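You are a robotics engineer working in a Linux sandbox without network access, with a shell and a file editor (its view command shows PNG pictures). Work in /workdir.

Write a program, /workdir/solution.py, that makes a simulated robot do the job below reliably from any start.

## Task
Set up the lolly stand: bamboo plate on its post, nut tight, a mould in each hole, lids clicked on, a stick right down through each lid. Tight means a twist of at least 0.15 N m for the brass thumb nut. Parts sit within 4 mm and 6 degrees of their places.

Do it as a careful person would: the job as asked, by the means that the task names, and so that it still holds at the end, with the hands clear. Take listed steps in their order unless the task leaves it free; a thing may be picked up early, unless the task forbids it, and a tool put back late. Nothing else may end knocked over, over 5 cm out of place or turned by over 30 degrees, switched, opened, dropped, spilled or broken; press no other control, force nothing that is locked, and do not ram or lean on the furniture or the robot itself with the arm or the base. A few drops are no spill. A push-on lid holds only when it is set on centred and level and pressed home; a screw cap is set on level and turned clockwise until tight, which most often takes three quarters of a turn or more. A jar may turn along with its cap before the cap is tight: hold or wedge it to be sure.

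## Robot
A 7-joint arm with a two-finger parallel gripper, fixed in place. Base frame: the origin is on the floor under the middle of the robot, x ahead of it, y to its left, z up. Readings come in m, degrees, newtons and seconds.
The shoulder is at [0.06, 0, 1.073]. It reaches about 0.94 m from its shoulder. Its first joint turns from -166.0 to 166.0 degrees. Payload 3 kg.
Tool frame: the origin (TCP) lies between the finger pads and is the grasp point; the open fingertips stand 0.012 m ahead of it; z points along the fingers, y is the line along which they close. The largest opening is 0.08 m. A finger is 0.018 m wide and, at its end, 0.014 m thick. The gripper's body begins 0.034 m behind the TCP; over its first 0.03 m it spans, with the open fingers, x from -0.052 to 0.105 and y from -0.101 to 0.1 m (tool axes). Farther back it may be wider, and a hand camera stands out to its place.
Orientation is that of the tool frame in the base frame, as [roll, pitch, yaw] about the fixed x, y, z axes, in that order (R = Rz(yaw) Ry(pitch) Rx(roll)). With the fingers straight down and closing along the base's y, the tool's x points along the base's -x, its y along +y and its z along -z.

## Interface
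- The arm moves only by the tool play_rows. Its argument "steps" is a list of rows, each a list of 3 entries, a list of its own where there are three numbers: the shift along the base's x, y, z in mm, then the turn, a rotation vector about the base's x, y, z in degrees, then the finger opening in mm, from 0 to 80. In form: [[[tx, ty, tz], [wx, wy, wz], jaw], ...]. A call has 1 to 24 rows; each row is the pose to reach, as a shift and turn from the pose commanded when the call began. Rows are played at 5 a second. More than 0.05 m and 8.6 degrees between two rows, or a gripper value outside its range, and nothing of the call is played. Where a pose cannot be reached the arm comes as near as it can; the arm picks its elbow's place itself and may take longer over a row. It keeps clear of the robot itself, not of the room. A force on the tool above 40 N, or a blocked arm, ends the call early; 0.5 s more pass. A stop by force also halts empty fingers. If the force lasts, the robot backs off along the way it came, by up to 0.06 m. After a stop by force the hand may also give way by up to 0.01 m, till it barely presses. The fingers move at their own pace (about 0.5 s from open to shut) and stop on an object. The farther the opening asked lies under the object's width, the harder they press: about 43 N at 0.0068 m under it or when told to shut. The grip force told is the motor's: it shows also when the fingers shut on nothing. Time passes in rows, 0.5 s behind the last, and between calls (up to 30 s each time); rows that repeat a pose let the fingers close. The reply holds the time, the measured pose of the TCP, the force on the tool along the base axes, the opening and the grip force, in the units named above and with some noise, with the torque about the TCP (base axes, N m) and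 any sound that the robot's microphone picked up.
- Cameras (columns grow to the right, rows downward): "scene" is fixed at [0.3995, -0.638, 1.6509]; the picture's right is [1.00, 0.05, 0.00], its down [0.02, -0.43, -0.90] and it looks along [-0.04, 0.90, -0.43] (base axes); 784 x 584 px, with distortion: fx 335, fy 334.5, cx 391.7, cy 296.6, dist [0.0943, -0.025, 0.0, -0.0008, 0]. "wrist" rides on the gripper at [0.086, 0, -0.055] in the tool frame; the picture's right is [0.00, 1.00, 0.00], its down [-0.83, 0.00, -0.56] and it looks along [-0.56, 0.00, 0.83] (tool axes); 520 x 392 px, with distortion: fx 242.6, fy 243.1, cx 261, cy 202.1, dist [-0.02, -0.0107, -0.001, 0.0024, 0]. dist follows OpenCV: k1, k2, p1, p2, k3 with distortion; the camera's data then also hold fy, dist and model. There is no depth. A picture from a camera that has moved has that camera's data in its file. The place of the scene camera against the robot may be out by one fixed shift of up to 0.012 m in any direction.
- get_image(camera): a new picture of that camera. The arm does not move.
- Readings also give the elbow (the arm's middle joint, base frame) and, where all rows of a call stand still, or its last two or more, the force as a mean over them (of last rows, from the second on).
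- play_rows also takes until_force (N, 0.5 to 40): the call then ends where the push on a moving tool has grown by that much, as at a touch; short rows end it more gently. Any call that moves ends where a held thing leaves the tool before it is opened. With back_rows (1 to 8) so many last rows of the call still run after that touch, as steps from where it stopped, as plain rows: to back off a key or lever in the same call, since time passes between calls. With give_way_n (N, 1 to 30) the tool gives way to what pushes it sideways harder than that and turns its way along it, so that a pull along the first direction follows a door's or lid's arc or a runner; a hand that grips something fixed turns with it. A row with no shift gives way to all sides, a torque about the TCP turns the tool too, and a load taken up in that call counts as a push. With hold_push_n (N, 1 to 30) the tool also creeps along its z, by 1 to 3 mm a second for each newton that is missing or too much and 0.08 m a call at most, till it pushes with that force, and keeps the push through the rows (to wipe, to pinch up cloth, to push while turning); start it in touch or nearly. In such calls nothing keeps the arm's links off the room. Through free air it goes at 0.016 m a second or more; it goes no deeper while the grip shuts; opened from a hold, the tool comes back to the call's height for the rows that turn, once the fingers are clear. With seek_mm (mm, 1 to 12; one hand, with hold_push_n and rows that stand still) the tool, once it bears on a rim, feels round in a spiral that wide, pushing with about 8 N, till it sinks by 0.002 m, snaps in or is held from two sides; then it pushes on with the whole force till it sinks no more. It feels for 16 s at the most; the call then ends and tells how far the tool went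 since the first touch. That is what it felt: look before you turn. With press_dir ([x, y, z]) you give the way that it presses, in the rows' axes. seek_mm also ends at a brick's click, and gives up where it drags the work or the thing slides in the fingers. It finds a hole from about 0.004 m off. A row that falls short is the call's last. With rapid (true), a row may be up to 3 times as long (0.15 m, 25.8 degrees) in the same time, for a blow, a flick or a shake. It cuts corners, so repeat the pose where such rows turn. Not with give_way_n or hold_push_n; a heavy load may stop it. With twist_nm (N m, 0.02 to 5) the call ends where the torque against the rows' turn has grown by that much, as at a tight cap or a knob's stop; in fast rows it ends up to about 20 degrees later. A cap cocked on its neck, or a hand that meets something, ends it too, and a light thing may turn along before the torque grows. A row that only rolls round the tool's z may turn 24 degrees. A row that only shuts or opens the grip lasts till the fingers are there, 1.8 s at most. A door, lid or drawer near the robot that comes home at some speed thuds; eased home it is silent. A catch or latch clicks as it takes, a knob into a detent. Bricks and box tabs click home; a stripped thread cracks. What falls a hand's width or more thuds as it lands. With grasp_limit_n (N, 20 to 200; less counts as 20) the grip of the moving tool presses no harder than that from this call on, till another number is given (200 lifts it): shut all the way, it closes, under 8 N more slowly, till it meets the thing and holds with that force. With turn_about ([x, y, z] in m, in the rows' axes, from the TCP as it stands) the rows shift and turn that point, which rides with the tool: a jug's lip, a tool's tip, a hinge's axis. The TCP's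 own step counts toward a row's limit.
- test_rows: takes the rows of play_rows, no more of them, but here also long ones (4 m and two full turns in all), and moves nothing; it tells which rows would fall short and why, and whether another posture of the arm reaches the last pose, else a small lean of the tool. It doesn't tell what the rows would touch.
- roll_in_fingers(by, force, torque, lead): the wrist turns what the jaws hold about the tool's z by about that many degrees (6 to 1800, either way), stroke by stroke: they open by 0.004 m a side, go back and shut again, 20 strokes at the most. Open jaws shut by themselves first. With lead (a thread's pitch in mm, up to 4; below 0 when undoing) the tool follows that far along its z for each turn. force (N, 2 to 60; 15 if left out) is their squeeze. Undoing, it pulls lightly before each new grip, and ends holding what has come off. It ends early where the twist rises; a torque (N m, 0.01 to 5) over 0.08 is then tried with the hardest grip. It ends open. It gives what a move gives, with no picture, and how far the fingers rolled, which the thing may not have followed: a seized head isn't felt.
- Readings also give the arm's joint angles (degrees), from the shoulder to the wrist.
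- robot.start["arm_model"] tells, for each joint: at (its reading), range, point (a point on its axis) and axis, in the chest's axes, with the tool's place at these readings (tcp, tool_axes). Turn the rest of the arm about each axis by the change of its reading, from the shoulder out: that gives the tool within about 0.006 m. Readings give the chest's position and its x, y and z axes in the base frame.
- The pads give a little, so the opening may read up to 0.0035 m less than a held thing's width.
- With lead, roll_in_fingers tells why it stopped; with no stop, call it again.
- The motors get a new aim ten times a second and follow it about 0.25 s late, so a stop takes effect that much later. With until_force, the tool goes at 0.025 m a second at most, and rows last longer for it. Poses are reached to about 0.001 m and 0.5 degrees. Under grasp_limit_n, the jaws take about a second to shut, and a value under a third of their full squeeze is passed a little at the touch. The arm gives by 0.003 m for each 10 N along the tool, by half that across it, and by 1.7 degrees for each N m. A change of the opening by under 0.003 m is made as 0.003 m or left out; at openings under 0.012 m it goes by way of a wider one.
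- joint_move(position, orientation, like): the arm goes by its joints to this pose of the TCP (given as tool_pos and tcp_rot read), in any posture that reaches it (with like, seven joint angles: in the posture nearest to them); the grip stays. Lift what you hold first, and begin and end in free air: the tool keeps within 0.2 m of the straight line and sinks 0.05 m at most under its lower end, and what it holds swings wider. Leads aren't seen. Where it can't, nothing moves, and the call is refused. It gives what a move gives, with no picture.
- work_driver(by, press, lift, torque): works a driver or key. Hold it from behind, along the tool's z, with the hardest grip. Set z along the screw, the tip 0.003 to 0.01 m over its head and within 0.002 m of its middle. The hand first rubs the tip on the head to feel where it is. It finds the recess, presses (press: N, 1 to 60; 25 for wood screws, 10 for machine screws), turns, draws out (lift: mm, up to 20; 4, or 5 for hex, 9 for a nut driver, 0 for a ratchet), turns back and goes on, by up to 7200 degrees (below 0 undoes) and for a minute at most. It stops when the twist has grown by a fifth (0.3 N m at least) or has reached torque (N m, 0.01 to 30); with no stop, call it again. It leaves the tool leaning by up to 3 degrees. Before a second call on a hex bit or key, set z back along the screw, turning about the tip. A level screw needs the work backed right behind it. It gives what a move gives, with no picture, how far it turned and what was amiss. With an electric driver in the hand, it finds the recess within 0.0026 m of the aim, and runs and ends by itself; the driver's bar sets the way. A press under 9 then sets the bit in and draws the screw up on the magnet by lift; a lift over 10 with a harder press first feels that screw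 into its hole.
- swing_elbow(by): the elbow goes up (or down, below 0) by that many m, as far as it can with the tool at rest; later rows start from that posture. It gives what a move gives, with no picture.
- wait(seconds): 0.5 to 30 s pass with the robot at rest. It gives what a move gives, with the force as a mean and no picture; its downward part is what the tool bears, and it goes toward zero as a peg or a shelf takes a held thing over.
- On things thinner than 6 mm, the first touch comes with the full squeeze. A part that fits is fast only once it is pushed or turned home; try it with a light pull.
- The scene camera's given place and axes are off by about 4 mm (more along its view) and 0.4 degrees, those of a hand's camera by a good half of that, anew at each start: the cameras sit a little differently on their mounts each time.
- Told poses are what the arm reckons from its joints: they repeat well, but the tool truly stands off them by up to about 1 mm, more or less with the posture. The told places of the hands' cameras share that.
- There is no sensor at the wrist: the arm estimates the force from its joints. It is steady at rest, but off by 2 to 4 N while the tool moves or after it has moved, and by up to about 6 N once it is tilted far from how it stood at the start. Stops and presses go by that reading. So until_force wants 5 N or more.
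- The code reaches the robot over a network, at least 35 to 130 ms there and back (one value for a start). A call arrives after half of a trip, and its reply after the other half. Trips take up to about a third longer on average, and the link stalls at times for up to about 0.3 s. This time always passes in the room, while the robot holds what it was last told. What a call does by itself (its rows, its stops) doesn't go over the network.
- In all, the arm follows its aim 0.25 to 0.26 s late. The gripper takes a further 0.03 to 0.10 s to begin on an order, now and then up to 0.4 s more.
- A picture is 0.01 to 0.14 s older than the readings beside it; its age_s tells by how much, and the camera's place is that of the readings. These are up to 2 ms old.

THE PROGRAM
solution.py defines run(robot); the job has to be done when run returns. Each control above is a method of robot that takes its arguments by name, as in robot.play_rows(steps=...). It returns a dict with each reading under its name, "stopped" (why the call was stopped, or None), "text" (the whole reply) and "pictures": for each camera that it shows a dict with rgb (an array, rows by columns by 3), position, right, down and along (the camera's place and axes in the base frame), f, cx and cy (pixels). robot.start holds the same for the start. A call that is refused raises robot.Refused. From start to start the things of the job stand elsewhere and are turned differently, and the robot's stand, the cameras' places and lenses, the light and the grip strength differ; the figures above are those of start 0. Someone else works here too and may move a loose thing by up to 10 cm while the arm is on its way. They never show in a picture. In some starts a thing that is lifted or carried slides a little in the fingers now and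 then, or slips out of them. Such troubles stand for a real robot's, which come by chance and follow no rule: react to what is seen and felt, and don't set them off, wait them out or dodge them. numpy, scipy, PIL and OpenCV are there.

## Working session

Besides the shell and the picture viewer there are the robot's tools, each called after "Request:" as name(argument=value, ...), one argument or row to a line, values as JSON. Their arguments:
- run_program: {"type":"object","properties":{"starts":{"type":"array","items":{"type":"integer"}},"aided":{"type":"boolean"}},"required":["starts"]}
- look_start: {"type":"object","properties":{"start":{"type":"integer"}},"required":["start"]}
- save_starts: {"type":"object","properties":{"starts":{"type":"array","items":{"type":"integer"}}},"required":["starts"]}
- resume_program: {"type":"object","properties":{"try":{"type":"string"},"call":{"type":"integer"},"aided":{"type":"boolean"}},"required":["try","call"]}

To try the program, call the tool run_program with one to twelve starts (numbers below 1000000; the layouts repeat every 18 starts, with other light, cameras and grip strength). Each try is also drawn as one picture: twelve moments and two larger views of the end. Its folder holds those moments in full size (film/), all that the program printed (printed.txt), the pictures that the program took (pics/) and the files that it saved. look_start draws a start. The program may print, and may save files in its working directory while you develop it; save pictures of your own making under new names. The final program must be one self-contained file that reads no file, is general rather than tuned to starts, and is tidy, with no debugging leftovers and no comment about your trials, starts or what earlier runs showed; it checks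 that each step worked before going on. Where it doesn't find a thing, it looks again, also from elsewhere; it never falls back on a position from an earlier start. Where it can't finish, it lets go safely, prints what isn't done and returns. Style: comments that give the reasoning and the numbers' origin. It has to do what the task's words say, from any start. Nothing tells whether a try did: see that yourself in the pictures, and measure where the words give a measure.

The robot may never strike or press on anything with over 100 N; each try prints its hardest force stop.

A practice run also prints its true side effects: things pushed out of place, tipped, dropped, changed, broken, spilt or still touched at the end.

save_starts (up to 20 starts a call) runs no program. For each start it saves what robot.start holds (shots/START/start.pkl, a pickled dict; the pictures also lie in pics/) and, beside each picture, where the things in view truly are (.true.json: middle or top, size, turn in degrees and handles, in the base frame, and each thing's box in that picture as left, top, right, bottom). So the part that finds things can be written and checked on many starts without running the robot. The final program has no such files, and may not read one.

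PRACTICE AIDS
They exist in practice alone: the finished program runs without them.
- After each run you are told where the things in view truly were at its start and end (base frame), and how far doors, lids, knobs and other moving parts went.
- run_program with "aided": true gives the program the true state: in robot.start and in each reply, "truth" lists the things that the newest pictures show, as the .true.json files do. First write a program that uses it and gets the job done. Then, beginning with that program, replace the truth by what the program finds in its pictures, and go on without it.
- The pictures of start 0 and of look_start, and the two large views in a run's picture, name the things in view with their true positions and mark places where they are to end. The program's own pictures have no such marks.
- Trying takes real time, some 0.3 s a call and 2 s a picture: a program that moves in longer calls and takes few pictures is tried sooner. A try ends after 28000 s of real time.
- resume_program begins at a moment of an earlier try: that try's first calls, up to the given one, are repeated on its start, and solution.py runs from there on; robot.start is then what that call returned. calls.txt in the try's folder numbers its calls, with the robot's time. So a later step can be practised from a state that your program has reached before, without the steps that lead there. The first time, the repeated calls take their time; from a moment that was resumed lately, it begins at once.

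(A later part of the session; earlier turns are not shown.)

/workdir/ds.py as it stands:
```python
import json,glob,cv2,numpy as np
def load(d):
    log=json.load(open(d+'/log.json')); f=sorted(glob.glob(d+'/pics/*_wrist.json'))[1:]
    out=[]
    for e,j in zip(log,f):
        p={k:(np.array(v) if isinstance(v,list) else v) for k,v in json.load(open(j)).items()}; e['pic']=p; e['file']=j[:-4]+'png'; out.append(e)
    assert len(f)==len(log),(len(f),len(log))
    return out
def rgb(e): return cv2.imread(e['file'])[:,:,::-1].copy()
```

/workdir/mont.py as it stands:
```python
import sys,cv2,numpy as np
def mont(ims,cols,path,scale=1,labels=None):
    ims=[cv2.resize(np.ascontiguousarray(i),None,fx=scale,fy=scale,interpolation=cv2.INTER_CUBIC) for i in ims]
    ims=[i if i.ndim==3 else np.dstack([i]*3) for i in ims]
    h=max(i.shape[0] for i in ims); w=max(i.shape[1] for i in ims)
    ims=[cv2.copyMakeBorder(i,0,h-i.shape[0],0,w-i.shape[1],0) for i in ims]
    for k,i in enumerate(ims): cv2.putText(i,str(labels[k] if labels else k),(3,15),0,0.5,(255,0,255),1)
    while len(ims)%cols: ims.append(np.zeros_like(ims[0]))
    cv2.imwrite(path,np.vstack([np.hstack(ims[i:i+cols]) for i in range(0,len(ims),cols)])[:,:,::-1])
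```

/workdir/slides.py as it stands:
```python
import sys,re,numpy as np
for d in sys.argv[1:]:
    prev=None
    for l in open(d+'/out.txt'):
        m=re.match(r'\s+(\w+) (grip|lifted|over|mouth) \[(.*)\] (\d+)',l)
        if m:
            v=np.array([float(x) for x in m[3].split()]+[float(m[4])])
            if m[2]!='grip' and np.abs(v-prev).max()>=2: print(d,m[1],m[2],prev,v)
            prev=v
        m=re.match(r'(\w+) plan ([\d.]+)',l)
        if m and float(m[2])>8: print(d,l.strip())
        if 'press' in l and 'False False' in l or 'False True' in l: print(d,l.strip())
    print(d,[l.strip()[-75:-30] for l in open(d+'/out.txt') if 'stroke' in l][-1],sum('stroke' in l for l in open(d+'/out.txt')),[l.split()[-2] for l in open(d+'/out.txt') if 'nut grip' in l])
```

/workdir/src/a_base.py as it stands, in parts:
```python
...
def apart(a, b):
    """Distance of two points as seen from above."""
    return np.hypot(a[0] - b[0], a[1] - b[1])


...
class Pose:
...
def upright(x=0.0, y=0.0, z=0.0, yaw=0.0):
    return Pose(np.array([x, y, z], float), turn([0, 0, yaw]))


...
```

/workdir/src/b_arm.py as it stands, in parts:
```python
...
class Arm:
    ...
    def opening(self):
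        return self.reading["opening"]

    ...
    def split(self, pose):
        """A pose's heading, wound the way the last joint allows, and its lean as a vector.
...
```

View /workdir/v/m.png

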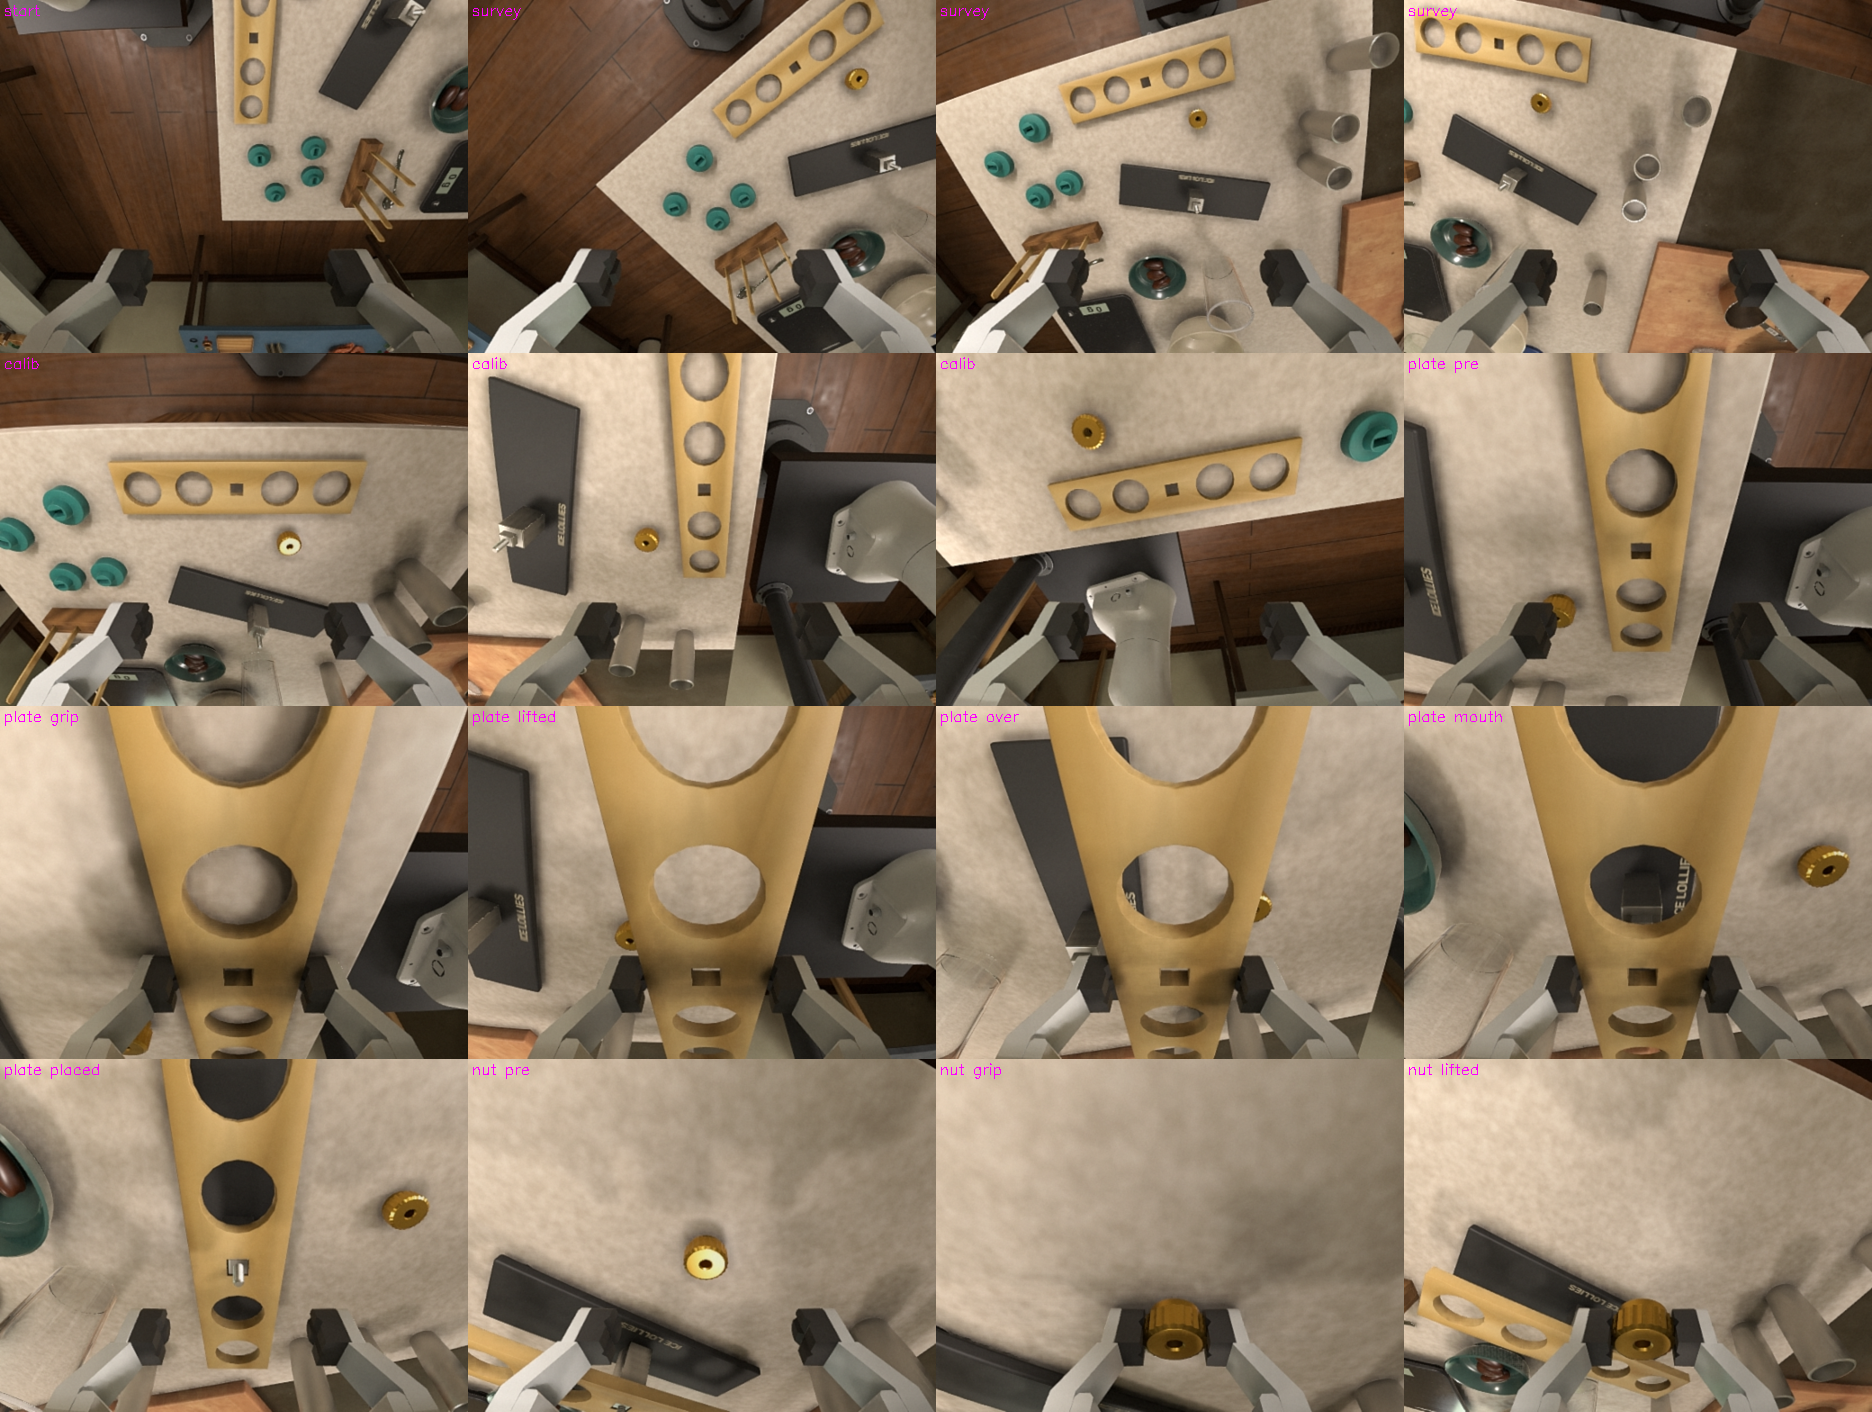

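```bash
cd /workdir && python -c "
import ds,mont
L=ds.load('runs/009_start15')
idx=[17,18]+list(range(31,37))+list(range(55,61))+list(range(79,85))
mont.mont([ds.rgb(L[i]) for i in idx],4,'v/m.png',0.9,[L[i]['tag'] for i in idx])
"
```

```text
(no output)
```

View /workdir/v/m.png

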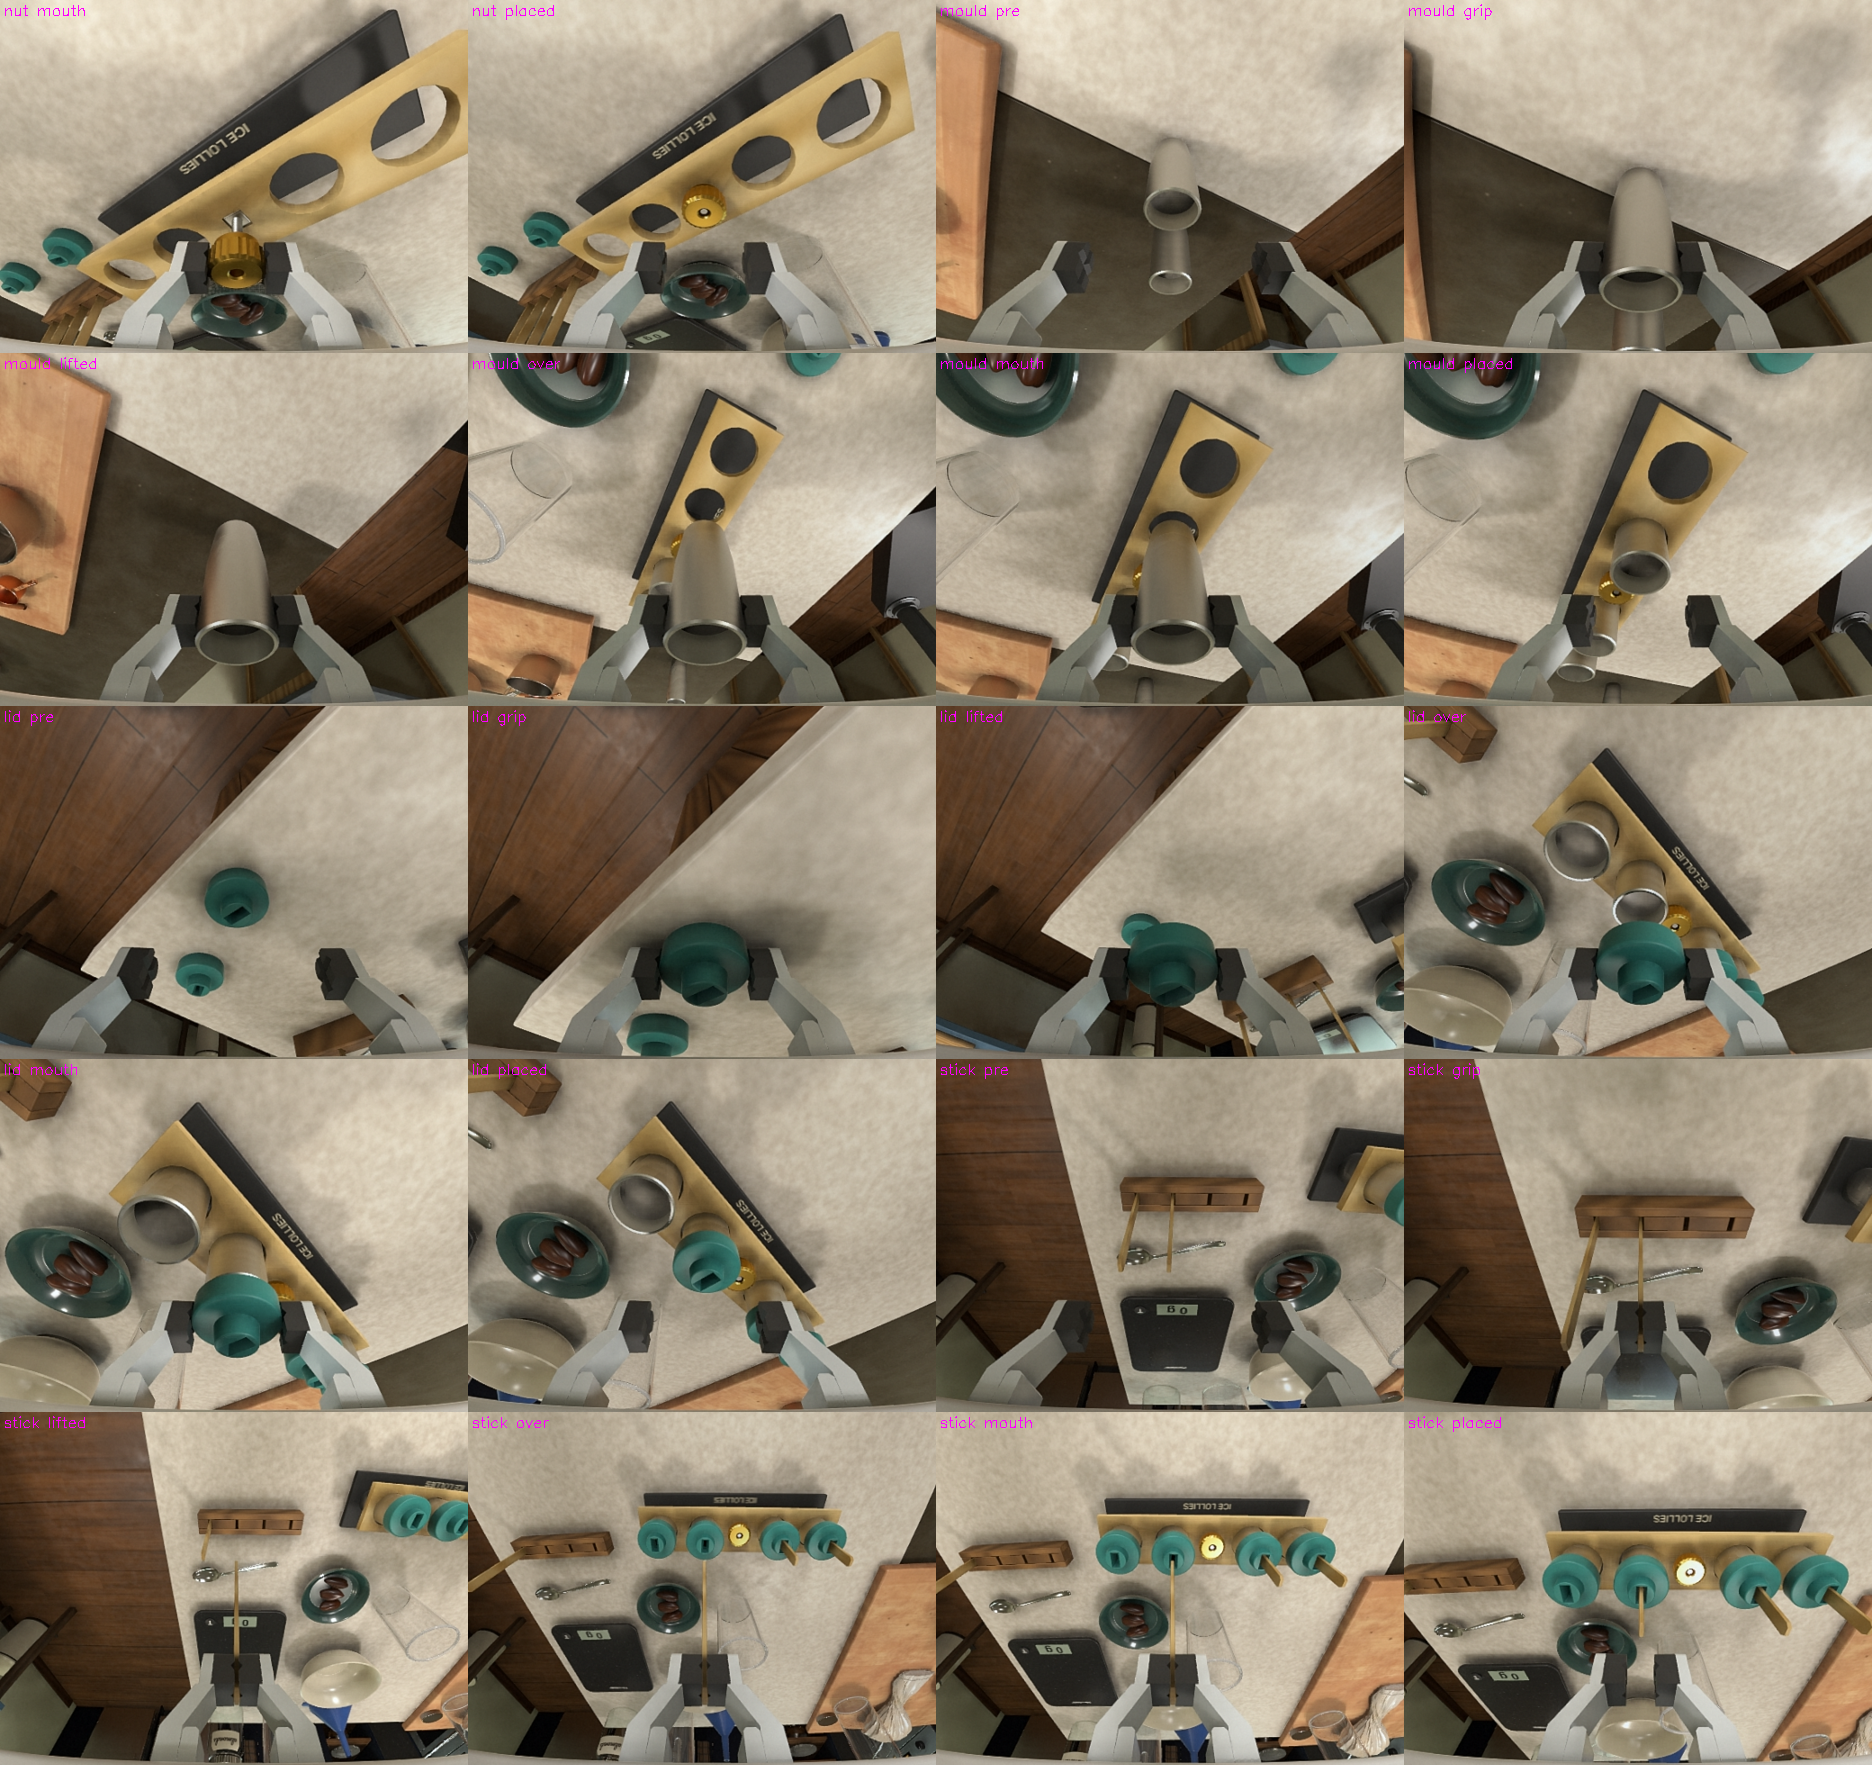

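```bash
cd /workdir && python - <<'E'
import pickle,numpy as np,json,glob,ds
from scipy.spatial.transform import Rotation as R
for s in range(18):
    st=pickle.load(open(f'shots/{s}/start.pkl','rb')); p=st['pictures']['wrist']
    H=R.from_euler('xyz',st['tcp_rot'],degrees=True).as_matrix()
    T=[t for f in glob.glob(f'shots/{s}/pics/*.true.json') for t in (lambda j:j if isinstance(j,list) else j.get('things',j))(json.load(open(f)))]
    c=[t for t in T if t['name']=='lolly stand']
    c=c[0]['centre'] if c else [0,0]
    tp=st['tool_pos']
    print(s,p['rgb'].shape,p['f'],(H.T@(p['position']-np.array(tp))).round(3),(H.T@p['along']).round(2),'start az %.0f r %.2f z %.2f'%(np.degrees(np.arctan2(tp[1],tp[0]-.06)),np.hypot(tp[1],tp[0]-.06),tp[2]),'stand az %.0f r %.2f'%(np.degrees(np.arctan2(c[1],c[0]-.06)),np.hypot(c[1],c[0]-.06)))
for d in ['runs/007_start5']+sorted(glob.glob('runs/009*')):
    L=ds.load(d); known={}
    for i,e in enumerate(L):
        for t in e['truth']:
            if t['foot_top_z'][0]>.9045: continue
            k=known.setdefault(t['name'],[])
            if not any(np.linalg.norm(np.array(t['centre'])-c)<.004 for c in k):
                if i>6 and len(k)>=(4 if t['name'] in('lolly mould','slotted lid','lolly stick') else 1): print(d,i,e['tag'],t['name'],t['centre'],t['tilt'],min(np.linalg.norm(np.array(t['centre'])-c) for c in k).round(3))
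                k.append(np.array(t['centre']))
E
python slides.py | head -40
```

```text
0 (392, 520, 3) 242.6 [ 0.086 -0.    -0.055] [-0.56  0.    0.83] start az 92 r 0.38 z 1.17 stand az 48 r 0.65
1 (392, 520, 3) 242.6 [ 0.085  0.    -0.054] [-0.56 -0.    0.83] start az 50 r 0.43 z 1.25 stand az 65 r 0.62
2 (392, 520, 3) 242.6 [ 0.085 -0.    -0.054] [-0.56  0.    0.83] start az 58 r 0.38 z 1.21 stand az 80 r 0.54
3 (392, 520, 3) 242.6 [ 0.085  0.    -0.054] [-0.56  0.    0.83] start az -37 r 0.40 z 1.19 stand az 2 r 0.62
4 (392, 520, 3) 242.6 [ 0.086  0.    -0.054] [-0.56 -0.    0.83] start az 55 r 0.40 z 1.24 stand az 65 r 0.58
5 (392, 520, 3) 242.6 [ 0.086 -0.    -0.054] [-0.56  0.    0.83] start az 24 r 0.38 z 1.17 stand az 58 r 0.77
6 (392, 520, 3) 242.6 [ 0.086 -0.    -0.054] [-0.56  0.    0.83] start az 42 r 0.33 z 1.15 stand az 63 r 0.67
7 (392, 520, 3) 242.6 [ 0.085  0.    -0.054] [-0.56  0.    0.83] start az 101 r 0.43 z 1.16 stand az 61 r 0.63
8 (392, 520, 3) 242.6 [ 0.086 -0.    -0.054] [-0.56 -0.    0.83] start az 56 r 0.40 z 1.20 stand az 48 r 0.64
9 (392, 520, 3) 242.6 [ 0.085  0.    -0.054] [-0.56  0.    0.83] start az 86 r 0.50 z 1.20 stand az 60 r 0.56
10 (392, 520, 3) 242.6 [ 0.086 -0.    -0.054] [-0.56 -0.    0.83] start az 15 r 0.35 z 1.15 stand az 61 r 0.71
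11 (392, 520, 3) 242.6 [ 0.086  0.    -0.054] [-0.56  0.    0.83] start az 20 r 0.32 z 1.15 stand az 56 r 0.72
12 (392, 520, 3) 242.6 [ 0.086 -0.    -0.054] [-0.56 -0.    0.83] start az 84 r 0.49 z 1.17 stand az 58 r 0.52
13 (392, 520, 3) 242.6 [ 0.085 -0.    -0.055] [-0.56 -0.    0.83] start az 55 r 0.44 z 1.17 stand az 62 r 0.56
14 (392, 520, 3) 242.6 [ 0.085  0.    -0.054] [-0.56 -0.    0.83] start az -3 r 0.44 z 1.15 stand az 57 r 0.50
15 (392, 520, 3) 242.6 [ 0.086 -0.    -0.054] [-0.56  0.    0.83] start az 39 r 0.39 z 1.24 stand az 58 r 0.66
16 (392, 520, 3) 242.6 [ 0.086  0.    -0.054] [-0.56  0.    0.83] start az 77 r 0.44 z 1.17 stand az 64 r 0.63
17 (392, 520, 3) 242.6 [ 0.085  0.    -0.054] [-0.56 -0.    0.83] start az -45 r 0.33 z 1.17 stand az 7 r 0.67
runs/009_start1 27 setback lolly mould [0.178, 0.602, 0.917] 90 0.047
runs/009_start1 32 mould grip lolly mould [0.192, 0.603, 0.917] 90 0.014
runs/009_start10 15 setback brass thumb nut [0.123, 0.65, 0.907] 0 0.009
runs/009_start17 39 setback lolly mould [0.779, 0.389, 0.917] 90 0.085
runs/009_start3 55 lid pre lolly stick [0.762, -0.266, 0.966] 8 0.008
```

```bash
cd /workdir && cat slides.py; python slides.py runs/007_start5 runs/009_start* | cut -c1-220| head -50; python - <<'E'
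import re,numpy as np
rows={}
for blk in open('starts.txt').read().split('== ')[1:]:
    s=int(blk.split()[0]); P=[]
    for l in blk.split('\n')[1:]:
        m=re.match(r'\s+(.*?) \[(.*?)\]',l)
        if m: P.append((m[1],np.array(eval(m[2]))))
    st=[p for n,p in P if n=='lolly stand']
    if not st: continue
    a0=np.arctan2(st[0][1],st[0][0]-.06); r0=np.hypot(st[0][1],st[0][0]-.06)
    for n,p in P:
        d=p[:2]-st[0][:2]; rows.setdefault(n,[]).append([d@[np.cos(a0),np.sin(a0)],d@[-np.sin(a0),np.cos(a0)],np.hypot(p[0]-.06,p[1]),np.degrees(np.arctan2(p[1],p[0]-.06)-a0)])
for n,v in rows.items(): print(n,len(v),np.min(v,0).round(2),np.max(v,0).round(2))
E
```

```text
import sys,re,numpy as np
for d in sys.argv[1:]:
    prev=None
    for l in open(d+'/out.txt'):
        m=re.match(r'\s+(\w+) (grip|lifted|over|mouth) \[(.*)\] (\d+)',l)
        if m:
            v=np.array([float(x) for x in m[3].split()]+[float(m[4])])
            if m[2]!='grip' and np.abs(v-prev).max()>=2: print(d,m[1],m[2],prev,v)
            prev=v
        m=re.match(r'(\w+) plan ([\d.]+)',l)
        if m and float(m[2])>8: print(d,l.strip())
        if 'press' in l and 'False False' in l or 'False True' in l: print(d,l.strip())
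    print(d,[l.strip()[-75:-30] for l in open(d+'/out.txt') if 'stroke' in l][-1],sum('stroke' in l for l in open(d+'/out.txt')),[l.split()[-2] for l in open(d+'/out.txt') if 'nut grip' in l])
bamboo plate 18 [-0.19 -0.06  0.37 -9.47] [-0.09  0.08  0.63 10.53]
brass thumb nut 18 [-0.2   0.01  0.41  1.41] [-3.000e-02  3.100e-01  6.600e-01  3.505e+01]
lolly mould 72 [-0.19 -0.04  0.4  -2.84] [ 0.27  0.37  0.88 30.61]
lolly stand 18 [0.  0.  0.5 0. ] [0.   0.   0.77 0.  ]
lolly stick 72 [ -0.08  -0.33   0.56 -30.18] [  0.08  -0.16   0.78 -14.3 ]
slotted lid 72 [ -0.28  -0.34   0.35 -37.79] [ 0.01 -0.08  0.72 -8.03]
dried date 3 [  0.08  -0.16   0.67 -12.79] [ 0.14 -0.08  0.72 -6.72]
drinking glass 2 [ 0.15 -0.06  0.72 -4.37] [ 0.2  -0.01  0.78 -0.78]Traceback (most recent call last):
  File "/workdir/slides.py", line 4, in <module>
    for l in open(d+'/out.txt'):
             ~~~~^^^^^^^^^^^^^^
FileNotFoundError: [Errno 2] No such file or directory: 'runs/007_start5/out.txt'
```

```bash
cd /workdir && python slides.py runs/009_start* | cut -c10-150| head -60; grep -h -A1 SETBACK runs/009_start*/out.txt | cut -c1-260
```

```text
start1 press [ -0.1   0.7 -23.6] [-1.1, 1.6, 1.2] False False
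start1 stick lifted [ 1. -1. 54.  0.] [ 0.  1. 55.  0.]
start1 stick lifted [-0.  0. 54.  0.] [-0. -0. 58.  0.]
start1 0.9] stopped in row 3: the torque grew by the 10 ['33.3']
start10 0.1] stopped in row 8: the torque grew by the 11 ['24.5', '24.3']
start15 nut plan 116.8 3.0 7.0 [0. 0. 0.] [0.    0.    0.014]
start15 lid plan 8.9 227.0 152.0 [ 0. 20.  0.] [0.    0.    0.016]
start15 lid over [ 1. -0.  2.  0.] [ 1. -0.  7.  0.]
start15 -1.0] stopped in row 12: the torque grew by t 9 ['23.8']
start17 nut plan 116.5 56.0 57.0 [0. 0. 0.] [0.    0.    0.014]
start17 mould lifted [-14.   0.  27.   0.] [-16.  -1.  27.   0.]
start17 press [  0.1   0.  -24.6] [-0.5, -0.5, 1.1] False False
start17  1.3] stopped in row 10: the torque grew by t 9 ['32.2']
start2 nut over [-0. -1.  7.  0.] [-0.  1.  7.  0.]
start2  1.0] stopped in row 12: the torque grew by t 9 ['28.9']
start3 lid plan 108.4 30.0 119.0 [0. 0. 0.] [0.    0.    0.014]
start3 stick mouth [ 1. -1. 55.  0.] [ 0.  1. 54.  0.]
start3 1.9] stopped in row 6: the torque grew by the 12 ['28.0']
SETBACK mould a move ended early (stopped in row 4: the held thing left the tool; the commanded pose is now the measured one) 189.7 [0.1942, 0.68, 1.0871] 0.0 ['ft_force: [-1.8, 0.8, 1.4]', 'joint angles: [56.2, 29.1, 30.0, 79.3, -14.5, 75.5, -114.2]', "joints
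   NOW [([0.145, 0.576, 0.939], 0), ([0.107, 0.682, 0.939], 0), ([0.257, 0.624, 0.949], 0), ([0.178, 0.602, 0.917], 90)]
--
SETBACK mould the arm fell short of its aim 258.8 [0.3536, 0.5265, 1.0153] 0.0454 ['ft_force: [-0.8, 0.5, 2.1]', 'joint angles: [46.0, 13.0, 15.7, 110.6, -3.9, 57.2, -46.5]', "joints allow a turn about the tool's z of: [170.0, -190.0]"]
   NOW [([0.294, 0.589, 0.949], 0), ([0.354, 0.528, 0.949], 0), ([0.257, 0.624, 0.949], 0), ([0.192, 0.603, 0.917], 90)]
SETBACK mould none free 270.8 [0.0633, 0.6177, 1.1699] 0.08 ['ft_force: [0.4, -0.1, 2.8]', 'mean force: [-0.2, -0.11, 2.62]', 'joint angles: [70.5, 21.7, 25.0, 74.7, -7.8, 97.8, 5.0]', "joints allow a turn about the tool's z of: [120.0, -230.0]"]
   NOW [([0.294, 0.589, 0.949], 0), ([0.354, 0.528, 0.949], 0), ([0.257, 0.624, 0.949], 0), ([0.192, 0.603, 0.917], 90)]
SETBACK mould none free 283.6 [0.0633, 0.6178, 1.17] 0.08 ['ft_force: [0.8, -1.0, 1.5]', 'mean force: [0.12, -0.55, 1.54]', 'joint angles: [71.0, 21.6, 24.3, 74.6, -7.6, 97.9, 4.9]', "joints allow a turn about the tool's z of: [120.0, -230.0]"]
   NOW [([0.294, 0.589, 0.949], 0), ([0.354, 0.528, 0.949], 0), ([0.257, 0.624, 0.949], 0), ([0.192, 0.603, 0.917], 90)]
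SETBACK mould none free 296.4 [0.0631, 0.6172, 1.1696] 0.08 ['ft_force: [0.7, 0.9, 0.5]', 'mean force: [0.13, 0.69, 0.14]', 'joint angles: [70.7, 21.5, 24.6, 74.8, -7.6, 97.8, 5.0]', "joints allow a turn about the tool's z of: [120.0, -220.0]"]
   NOW [([0.294, 0.589, 0.949], 0), ([0.354, 0.528, 0.949], 0), ([0.257, 0.624, 0.949], 0), ([0.192, 0.603, 0.917], 90)]
--
SETBACK nut a move ended early (stopped in row 3: the held thing left the tool; the commanded pose is now the measured one) 45.8 [0.1306, 0.6561, 1.0029] 0.0 ['ft_force: [-1.5, -0.6, -0.9]', 'joint angles: [61.0, 25.0, 26.5, 97.3, -12.7, 60.6, -37.4]', "joints
   NOW [([0.123, 0.65, 0.907], 0)]
--
SETBACK stick a move ended early (stopped in row 4: the held thing left the tool; the commanded pose is now the measured one) 359.3 [0.5645, 0.5018, 1.1372] 0.0 ['ft_force: [-0.6, 0.2, 0.4]', 'joint angles: [16.7, 26.3, 36.5, 80.6, -17.2, 68.3, -170.9]', "join
   NOW [([0.642, 0.426, 0.967], 1), ([0.618, 0.449, 0.967], 1), ([0.592, 0.475, 0.967], 1), ([0.581, 0.488, 0.982], 19)]
--
SETBACK stick missed 388.1 [0.59, 0.4769, 1.0223] 0.0103 ['ft_force: [-3.6, 1.8, 1.9]', 'mean force: [-3.47, 1.74, 1.83]', 'joint angles: [16.2, 29.7, 30.8, 91.5, -16.8, 53.6, -173.6]', "joints allow a turn about the tool's z of: [310.0, -50.0]"]
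   NOW [([0.642, 0.426, 0.967], 1), ([0.618, 0.449, 0.967], 1), ([0.592, 0.476, 0.966], 0), ([0.58, 0.489, 0.982], 18)]
--
SETBACK stick missed 417.9 [0.59, 0.4777, 1.0223] 0.0103 ['ft_force: [-1.8, 2.8, 2.4]', 'mean force: [-1.68, 2.73, 2.43]', 'joint angles: [18.3, 29.0, 28.3, 91.8, -15.2, 52.8, -174.4]', "joints allow a turn about the tool's z of: [310.0, -50.0]"]
   NOW [([0.642, 0.426, 0.967], 1), ([0.618, 0.449, 0.967], 1), ([0.593, 0.476, 0.967], 1), ([0.578, 0.491, 0.982], 15)]
--
SETBACK stick missed 447.6 [0.5903, 0.4778, 1.0227] 0.0103 ['ft_force: [-4.4, 2.8, 2.8]', 'mean force: [-4.28, 2.7, 2.58]', 'joint angles: [20.5, 28.5, 25.5, 91.7, -13.3, 52.6, -175.7]', "joints allow a turn about the tool's z of: [310.0, -50.0]"]
   NOW [([0.642, 0.426, 0.967], 1), ([0.618, 0.449, 0.967], 1), ([0.592, 0.476, 0.966], 0), ([0.58, 0.489, 0.982], 18)]
--
SETBACK stick missed 476.4 [0.59, 0.478, 1.0227] 0.0101 ['ft_force: [-3.2, 3.3, 1.1]', 'mean force: [-3.23, 3.16, 1.07]', 'joint angles: [36.6, 32.5, 7.0, 79.6, -3.3, 68.1, -1.1]', "joints allow a turn about the tool's z of: [130.0, -220.0]"]
   NOW [([0.642, 0.426, 0.967], 1), ([0.618, 0.449, 0.967], 1), ([0.594, 0.475, 0.966], 2), ([0.58, 0.489, 0.982], 18)]
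--
SETBACK stick missed 499.2 [0.5917, 0.4775, 1.0219] 0.0103 ['ft_force: [-3.5, 2.9, 2.1]', 'mean force: [-3.41, 2.86, 2.0]', 'joint angles: [38.1, 32.6, 4.7, 79.4, -1.8, 68.1, -2.4]', "joints allow a turn about the tool's z of: [130.0, -220.0]"]
   NOW [([0.642, 0.426, 0.967], 1), ([0.618, 0.449, 0.967], 1), ([0.594, 0.475, 0.966], 3), ([0.58, 0.489, 0.982], 18)]
--
SETBACK stick missed 522.8 [0.5914, 0.477, 1.0219] 0.0104 ['ft_force: [-3.9, 2.9, 1.8]', 'mean force: [-3.84, 2.74, 1.73]', 'joint angles: [37.7, 32.5, 5.3, 79.6, -2.2, 67.9, -2.2]', "joints allow a turn about the tool's z of: [130.0, -220.0]"]
   NOW [([0.642, 0.426, 0.967], 1), ([0.618, 0.449, 0.967], 1), ([0.593, 0.476, 0.967], 1), ([0.58, 0.488, 0.982], 18)]
--
SETBACK stick missed 546.3 [0.5906, 0.4774, 1.0223] 0.0103 ['ft_force: [-4.4, 3.1, 1.4]', 'mean force: [-4.19, 2.94, 1.33]', 'joint angles: [37.2, 32.4, 6.1, 79.7, -2.7, 68.0, -1.8]', "joints allow a turn about the tool's z of: [130.0, -220.0]"]
   NOW [([0.642, 0.426, 0.967], 1), ([0.618, 0.449, 0.967], 1), ([0.592, 0.477, 0.966], 0), ([0.58, 0.489, 0.982], 18)]
--
SETBACK mould a move ended early (stopped in row 4: the held thing left the tool; the commanded pose is now the measured one) 205.4 [0.7392, 0.3172, 1.0893] 0.0 ['ft_force: [1.3, 0.2, 0.6]', 'joint angles: [13.0, 37.7, 22.1, 64.7, -22.8, 76.4, -109.0]', "joint
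   NOW [([0.724, 0.126, 0.949], 0), ([0.779, 0.389, 0.917], 90), ([0.722, 0.177, 0.949], 0), ([0.727, 0.041, 0.949], 0)]
SETBACK mould none free 219.7 [0.585, 0.3299, 1.17] 0.08 ['ft_force: [-0.5, 0.0, 0.2]', 'mean force: [-0.3, 0.06, 0.17]', 'joint angles: [21.0, 21.0, 14.5, 74.2, -4.6, 97.5, 3.0]', "joints allow a turn about the tool's z of: [120.0, -220.0]"]
   NOW [([0.724, 0.126, 0.949], 0), ([0.779, 0.389, 0.917], 90), ([0.722, 0.177, 0.949], 0), ([0.727, 0.041, 0.949], 0)]
--
SETBACK stick no plan 389.6 [0.6792, 0.0672, 1.0712] 0.0133 ['ft_force: [-0.4, -0.5, 0.5]', 'joint angles: [4.1, 13.0, 2.2, 101.5, -0.6, 65.6, 7.7]', "joints allow a turn about the tool's z of: [110.0, -220.0]"]
   NOW [([0.757, -0.302, 0.967], 3), ([0.762, -0.266, 0.966], 8), ([0.679, 0.067, 0.976], 0), ([0.679, 0.118, 0.976], 0)]
SETBACK stick no plan 401.0 [0.6092, 0.2846, 1.17] 0.08 ['ft_force: [-0.8, -1.3, 1.5]', 'mean force: [-0.62, -1.3, 1.29]', 'joint angles: [18.1, 20.3, 12.0, 74.9, -3.8, 97.1, 2.5]', "joints allow a turn about the tool's z of: [120.0, -220.0]"]
   NOW [([0.757, -0.302, 0.967], 3), ([0.762, -0.266, 0.966], 8), ([0.679, 0.067, 0.976], 0), ([0.679, 0.118, 0.976], 0)]
SETBACK stick no plan 414.0 [0.6093, 0.2846, 1.1696] 0.08 ['ft_force: [-1.2, -1.2, 0.0]', 'mean force: [-0.99, -1.14, 0.47]', 'joint angles: [18.6, 20.3, 11.2, 75.0, -3.5, 97.0, 2.3]', "joints allow a turn about the tool's z of: [120.0, -220.0]"]
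   NOW [([0.757, -0.302, 0.967], 3), ([0.762, -0.266, 0.966], 8), ([0.679, 0.067, 0.976], 0), ([0.679, 0.118, 0.976], 0)]
SETBACK stick no plan 427.1 [0.6095, 0.2843, 1.1694] 0.08 ['ft_force: [-1.3, -1.3, 0.7]', 'mean force: [-1.37, -1.01, 0.79]', 'joint angles: [19.1, 20.3, 10.7, 75.0, -3.4, 97.0, 2.1]', "joints allow a turn about the tool's z of: [120.0, -220.0]"]
   NOW [([0.757, -0.302, 0.967], 3), ([0.762, -0.266, 0.966], 8), ([0.679, 0.067, 0.976], 0), ([0.679, 0.118, 0.976], 0)]
```

```bash
cd /workdir && cat > src/c_view.py <<'E'
# ---------------------------------------------------------------------------- pictures
class Eye:
    """What all wrist pictures share: the error of the mounting and the colour cast."""

    def __init__(self):
        self.mount = upright()
        self.balance = np.ones(3)


class View:
    """One wrist picture with the hand's pose and opening."""

    def __init__(self, eye, picture, hand, opening):
        self.eye, self.hand, self.opening = eye, hand, opening
        self.rgb = np.asarray(picture["rgb"], np.float32)
        axes = np.c_[picture["right"], picture["down"], picture["along"]]
        self.told = Pose(np.array(picture["position"]), Rotation.from_matrix(axes).as_matrix())
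        self.focal = np.array([picture["f"], picture.get("fy", picture["f"])])
        self.centre = np.array([picture["cx"], picture["cy"]])
        self.distortion = np.array(picture.get("dist", np.zeros(5)), float)

    @property
    def camera(self):
        return self.told @ self.eye.mount

    def project(self, points):
        camera = self.camera
        local = (points - camera.p) @ camera.R
        # The lens formula folds back far outside the picture, so it is frozen there.
        x, y = np.moveaxis(local[..., :2] / np.maximum(local[..., 2:], 0.005), -1, 0)
        k1, k2, p1, p2, k3 = self.distortion
        u, v = np.clip(x, -1.3, 1.3), np.clip(y, -1.3, 1.3)
        r = u * u + v * v
        scale = 1 + r * (k1 + r * (k2 + r * k3))
        return self.centre + self.focal * np.stack(
            [x * scale + 2 * p1 * u * v + p2 * (r + 2 * u * u),
             y * scale + 2 * p2 * u * v + p1 * (r + 2 * v * v)], -1)
E
cat > dev.py <<'E'
import glob,ds,numpy as np,cv2,sys,os
from mont import mont
np.set_printoptions(suppress=True,linewidth=200,precision=2)
for _f in sorted(glob.glob('/workdir/src/[a-h]_*.py')): exec(compile(open(_f).read(),_f,'exec'))
RUNS=['runs/007_start5']+sorted(glob.glob('runs/009*'))
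NAMES={'lolly stand':'stand','bamboo plate':'plate','brass thumb nut':'nut','lolly mould':'mould','slotted lid':'lid','lolly stick':'stick','drinking glass':'glass'}
TALL={'stand':.067,'plate':.008,'nut':.015,'mould':.078,'lid':.022,'stick':.125,'glass':.109}
def truth(e,kind,maxtilt=5):
    return [upright(*t['centre'][:2],t['foot_top_z'][0],t['yaw']) for t in e['truth'] if NAMES.get(t['name'])==kind and t['tilt']<=maxtilt]
def view(e,eye=None):
    h=Pose(np.array(e['tool_pos']),Rotation.from_euler('xyz',e['tcp_rot'],degrees=True).as_matrix())
    return View(eye or Eye(),dict(e['pic'],rgb=ds.rgb(e)),h,e['opening'])
def crop(im,c,r,out=200):
    s=out/(2*r); M=np.array([[s,0,out/2-s*c[0]],[0,s,out/2-s*c[1]]])
    return np.clip(cv2.warpAffine(im,M,(out,out),flags=cv2.INTER_CUBIC),0,255).astype(np.uint8),M
E
python - <<'E'
from dev import *
ims=[];lab=[]
for d in RUNS:
    L=ds.load(d)
    for tag,kind,k,z,r in [('survey','mould',2,.06,.05),('mould pre','mould',0,.06,.04),('mould pre','mould',2,.06,.04),('mould over','mould',0,.06,.035),('lid over','mould',0,.07,.035),('lid pre','lid',0,.012,.03),('lid over','lid',1,.012,.03),('nut pre','nut',0,.01,.022),('nut over','nut',0,.01,.022)]:
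        e=[e for e in L if e['tag']==tag][k]; v=view(e); q=min(truth(e,kind),key=lambda q:apart(q.p,v.hand.p)); P=q.p+[0,0,z]
        ims.append(crop(v.rgb,v.project(P),r*243/((P-v.camera.p)@v.camera.R[:,2]),210)[0]); lab.append(tag)
mont(ims,9,'v/m.png',1,lab)
E
```

```text
(no output)
```

View /workdir/v/m.png

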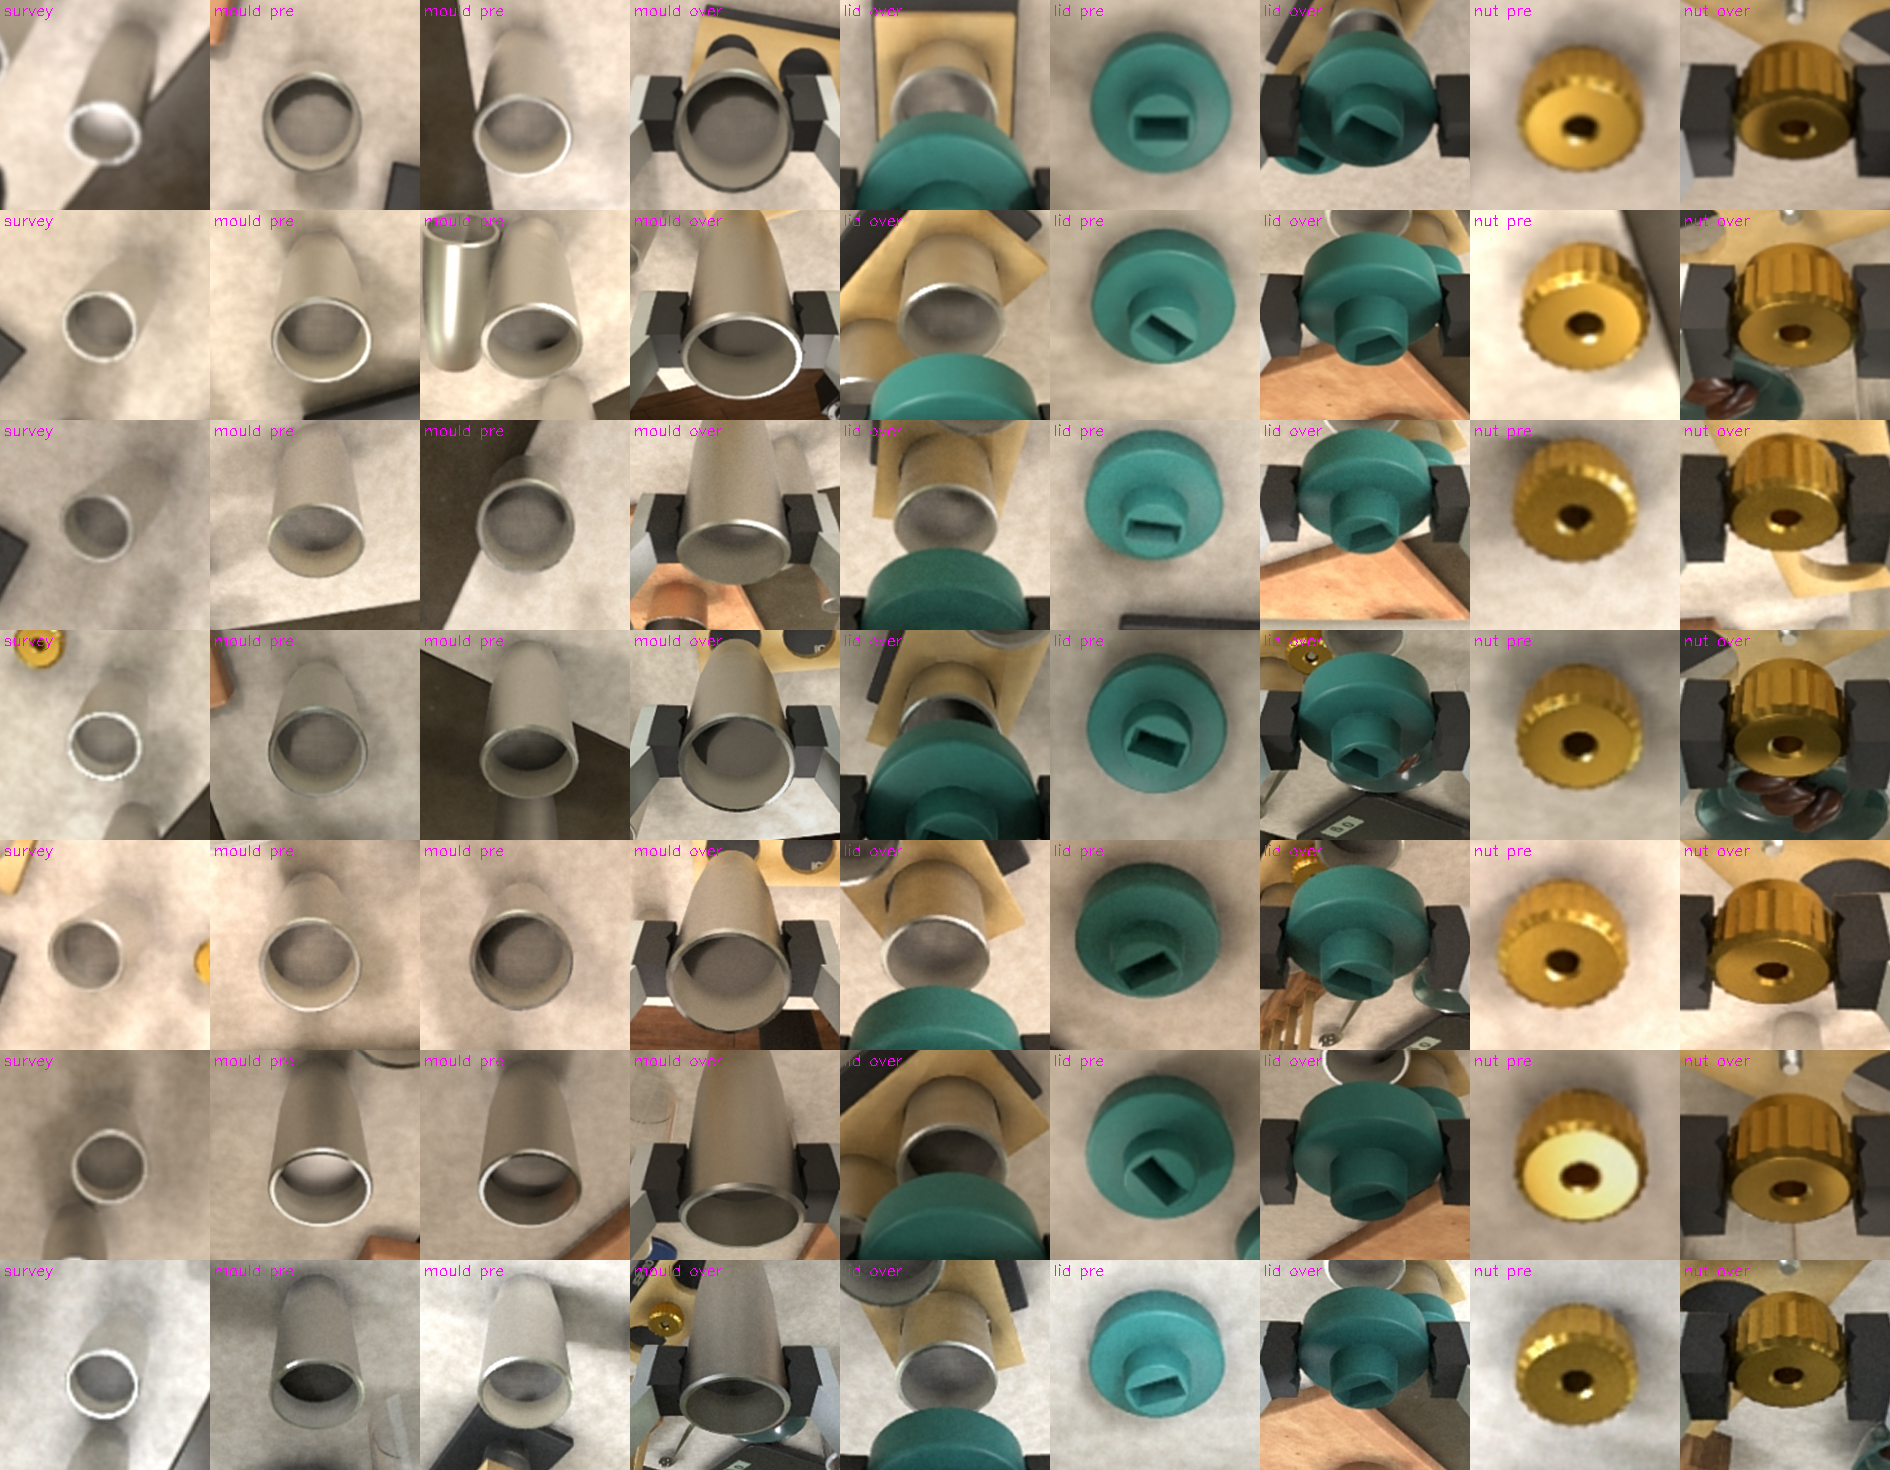

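```bash
cd /workdir && python - <<'E'
from dev import *
def bal(rgb):
    px=cv2.blur(rgb,(5,5))[::4,::4].reshape(-1,3); hi=px.max(1); lo=px.min(1)
    pale=px[(lo>.68*hi)&(hi<250)&(lo>=min(110,np.percentile(lo,80)))]
    w=np.median(pale,0); return rgb/w*w.mean()/190,w
ims=[];lab=[]
for d in RUNS[:7]:
    L=ds.load(d)
    e=[e for e in L if e['tag']=='survey'][0]; v=view(e); im,w=bal(v.rgb); print(w)
    P=np.mean([q.p for q in truth(e,'stick')],0)+[0,0,.03]
    R,G,B=np.moveaxis(cv2.GaussianBlur(im,(0,0),.7),2,0)
    for f in (im*190,(np.minimum(G,R)-B)*600,np.minimum(1.5*G-.5*R-B,R-B)*800,np.minimum(2*G-R-B,R-B)*1000,np.minimum(1.5*G-.5*R-B,R-B)/(G+.1)*600,(G-R)*600,np.minimum(G,.8*R)*600-1.8*B*600):
        ims.append(crop(f.astype(np.float32),v.project(P),110,250)[0])
mont(ims,7,'v/m.png',1)
E
```

```text
[210.16 193.8  174.56]
[207.7  189.14 163.26]
[193.36 178.84 159.8 ]
[169.66 158.74 140.52]
[213.   188.6  165.08]
[176.76 160.04 139.72]
[183.46 179.74 172.  ]
```

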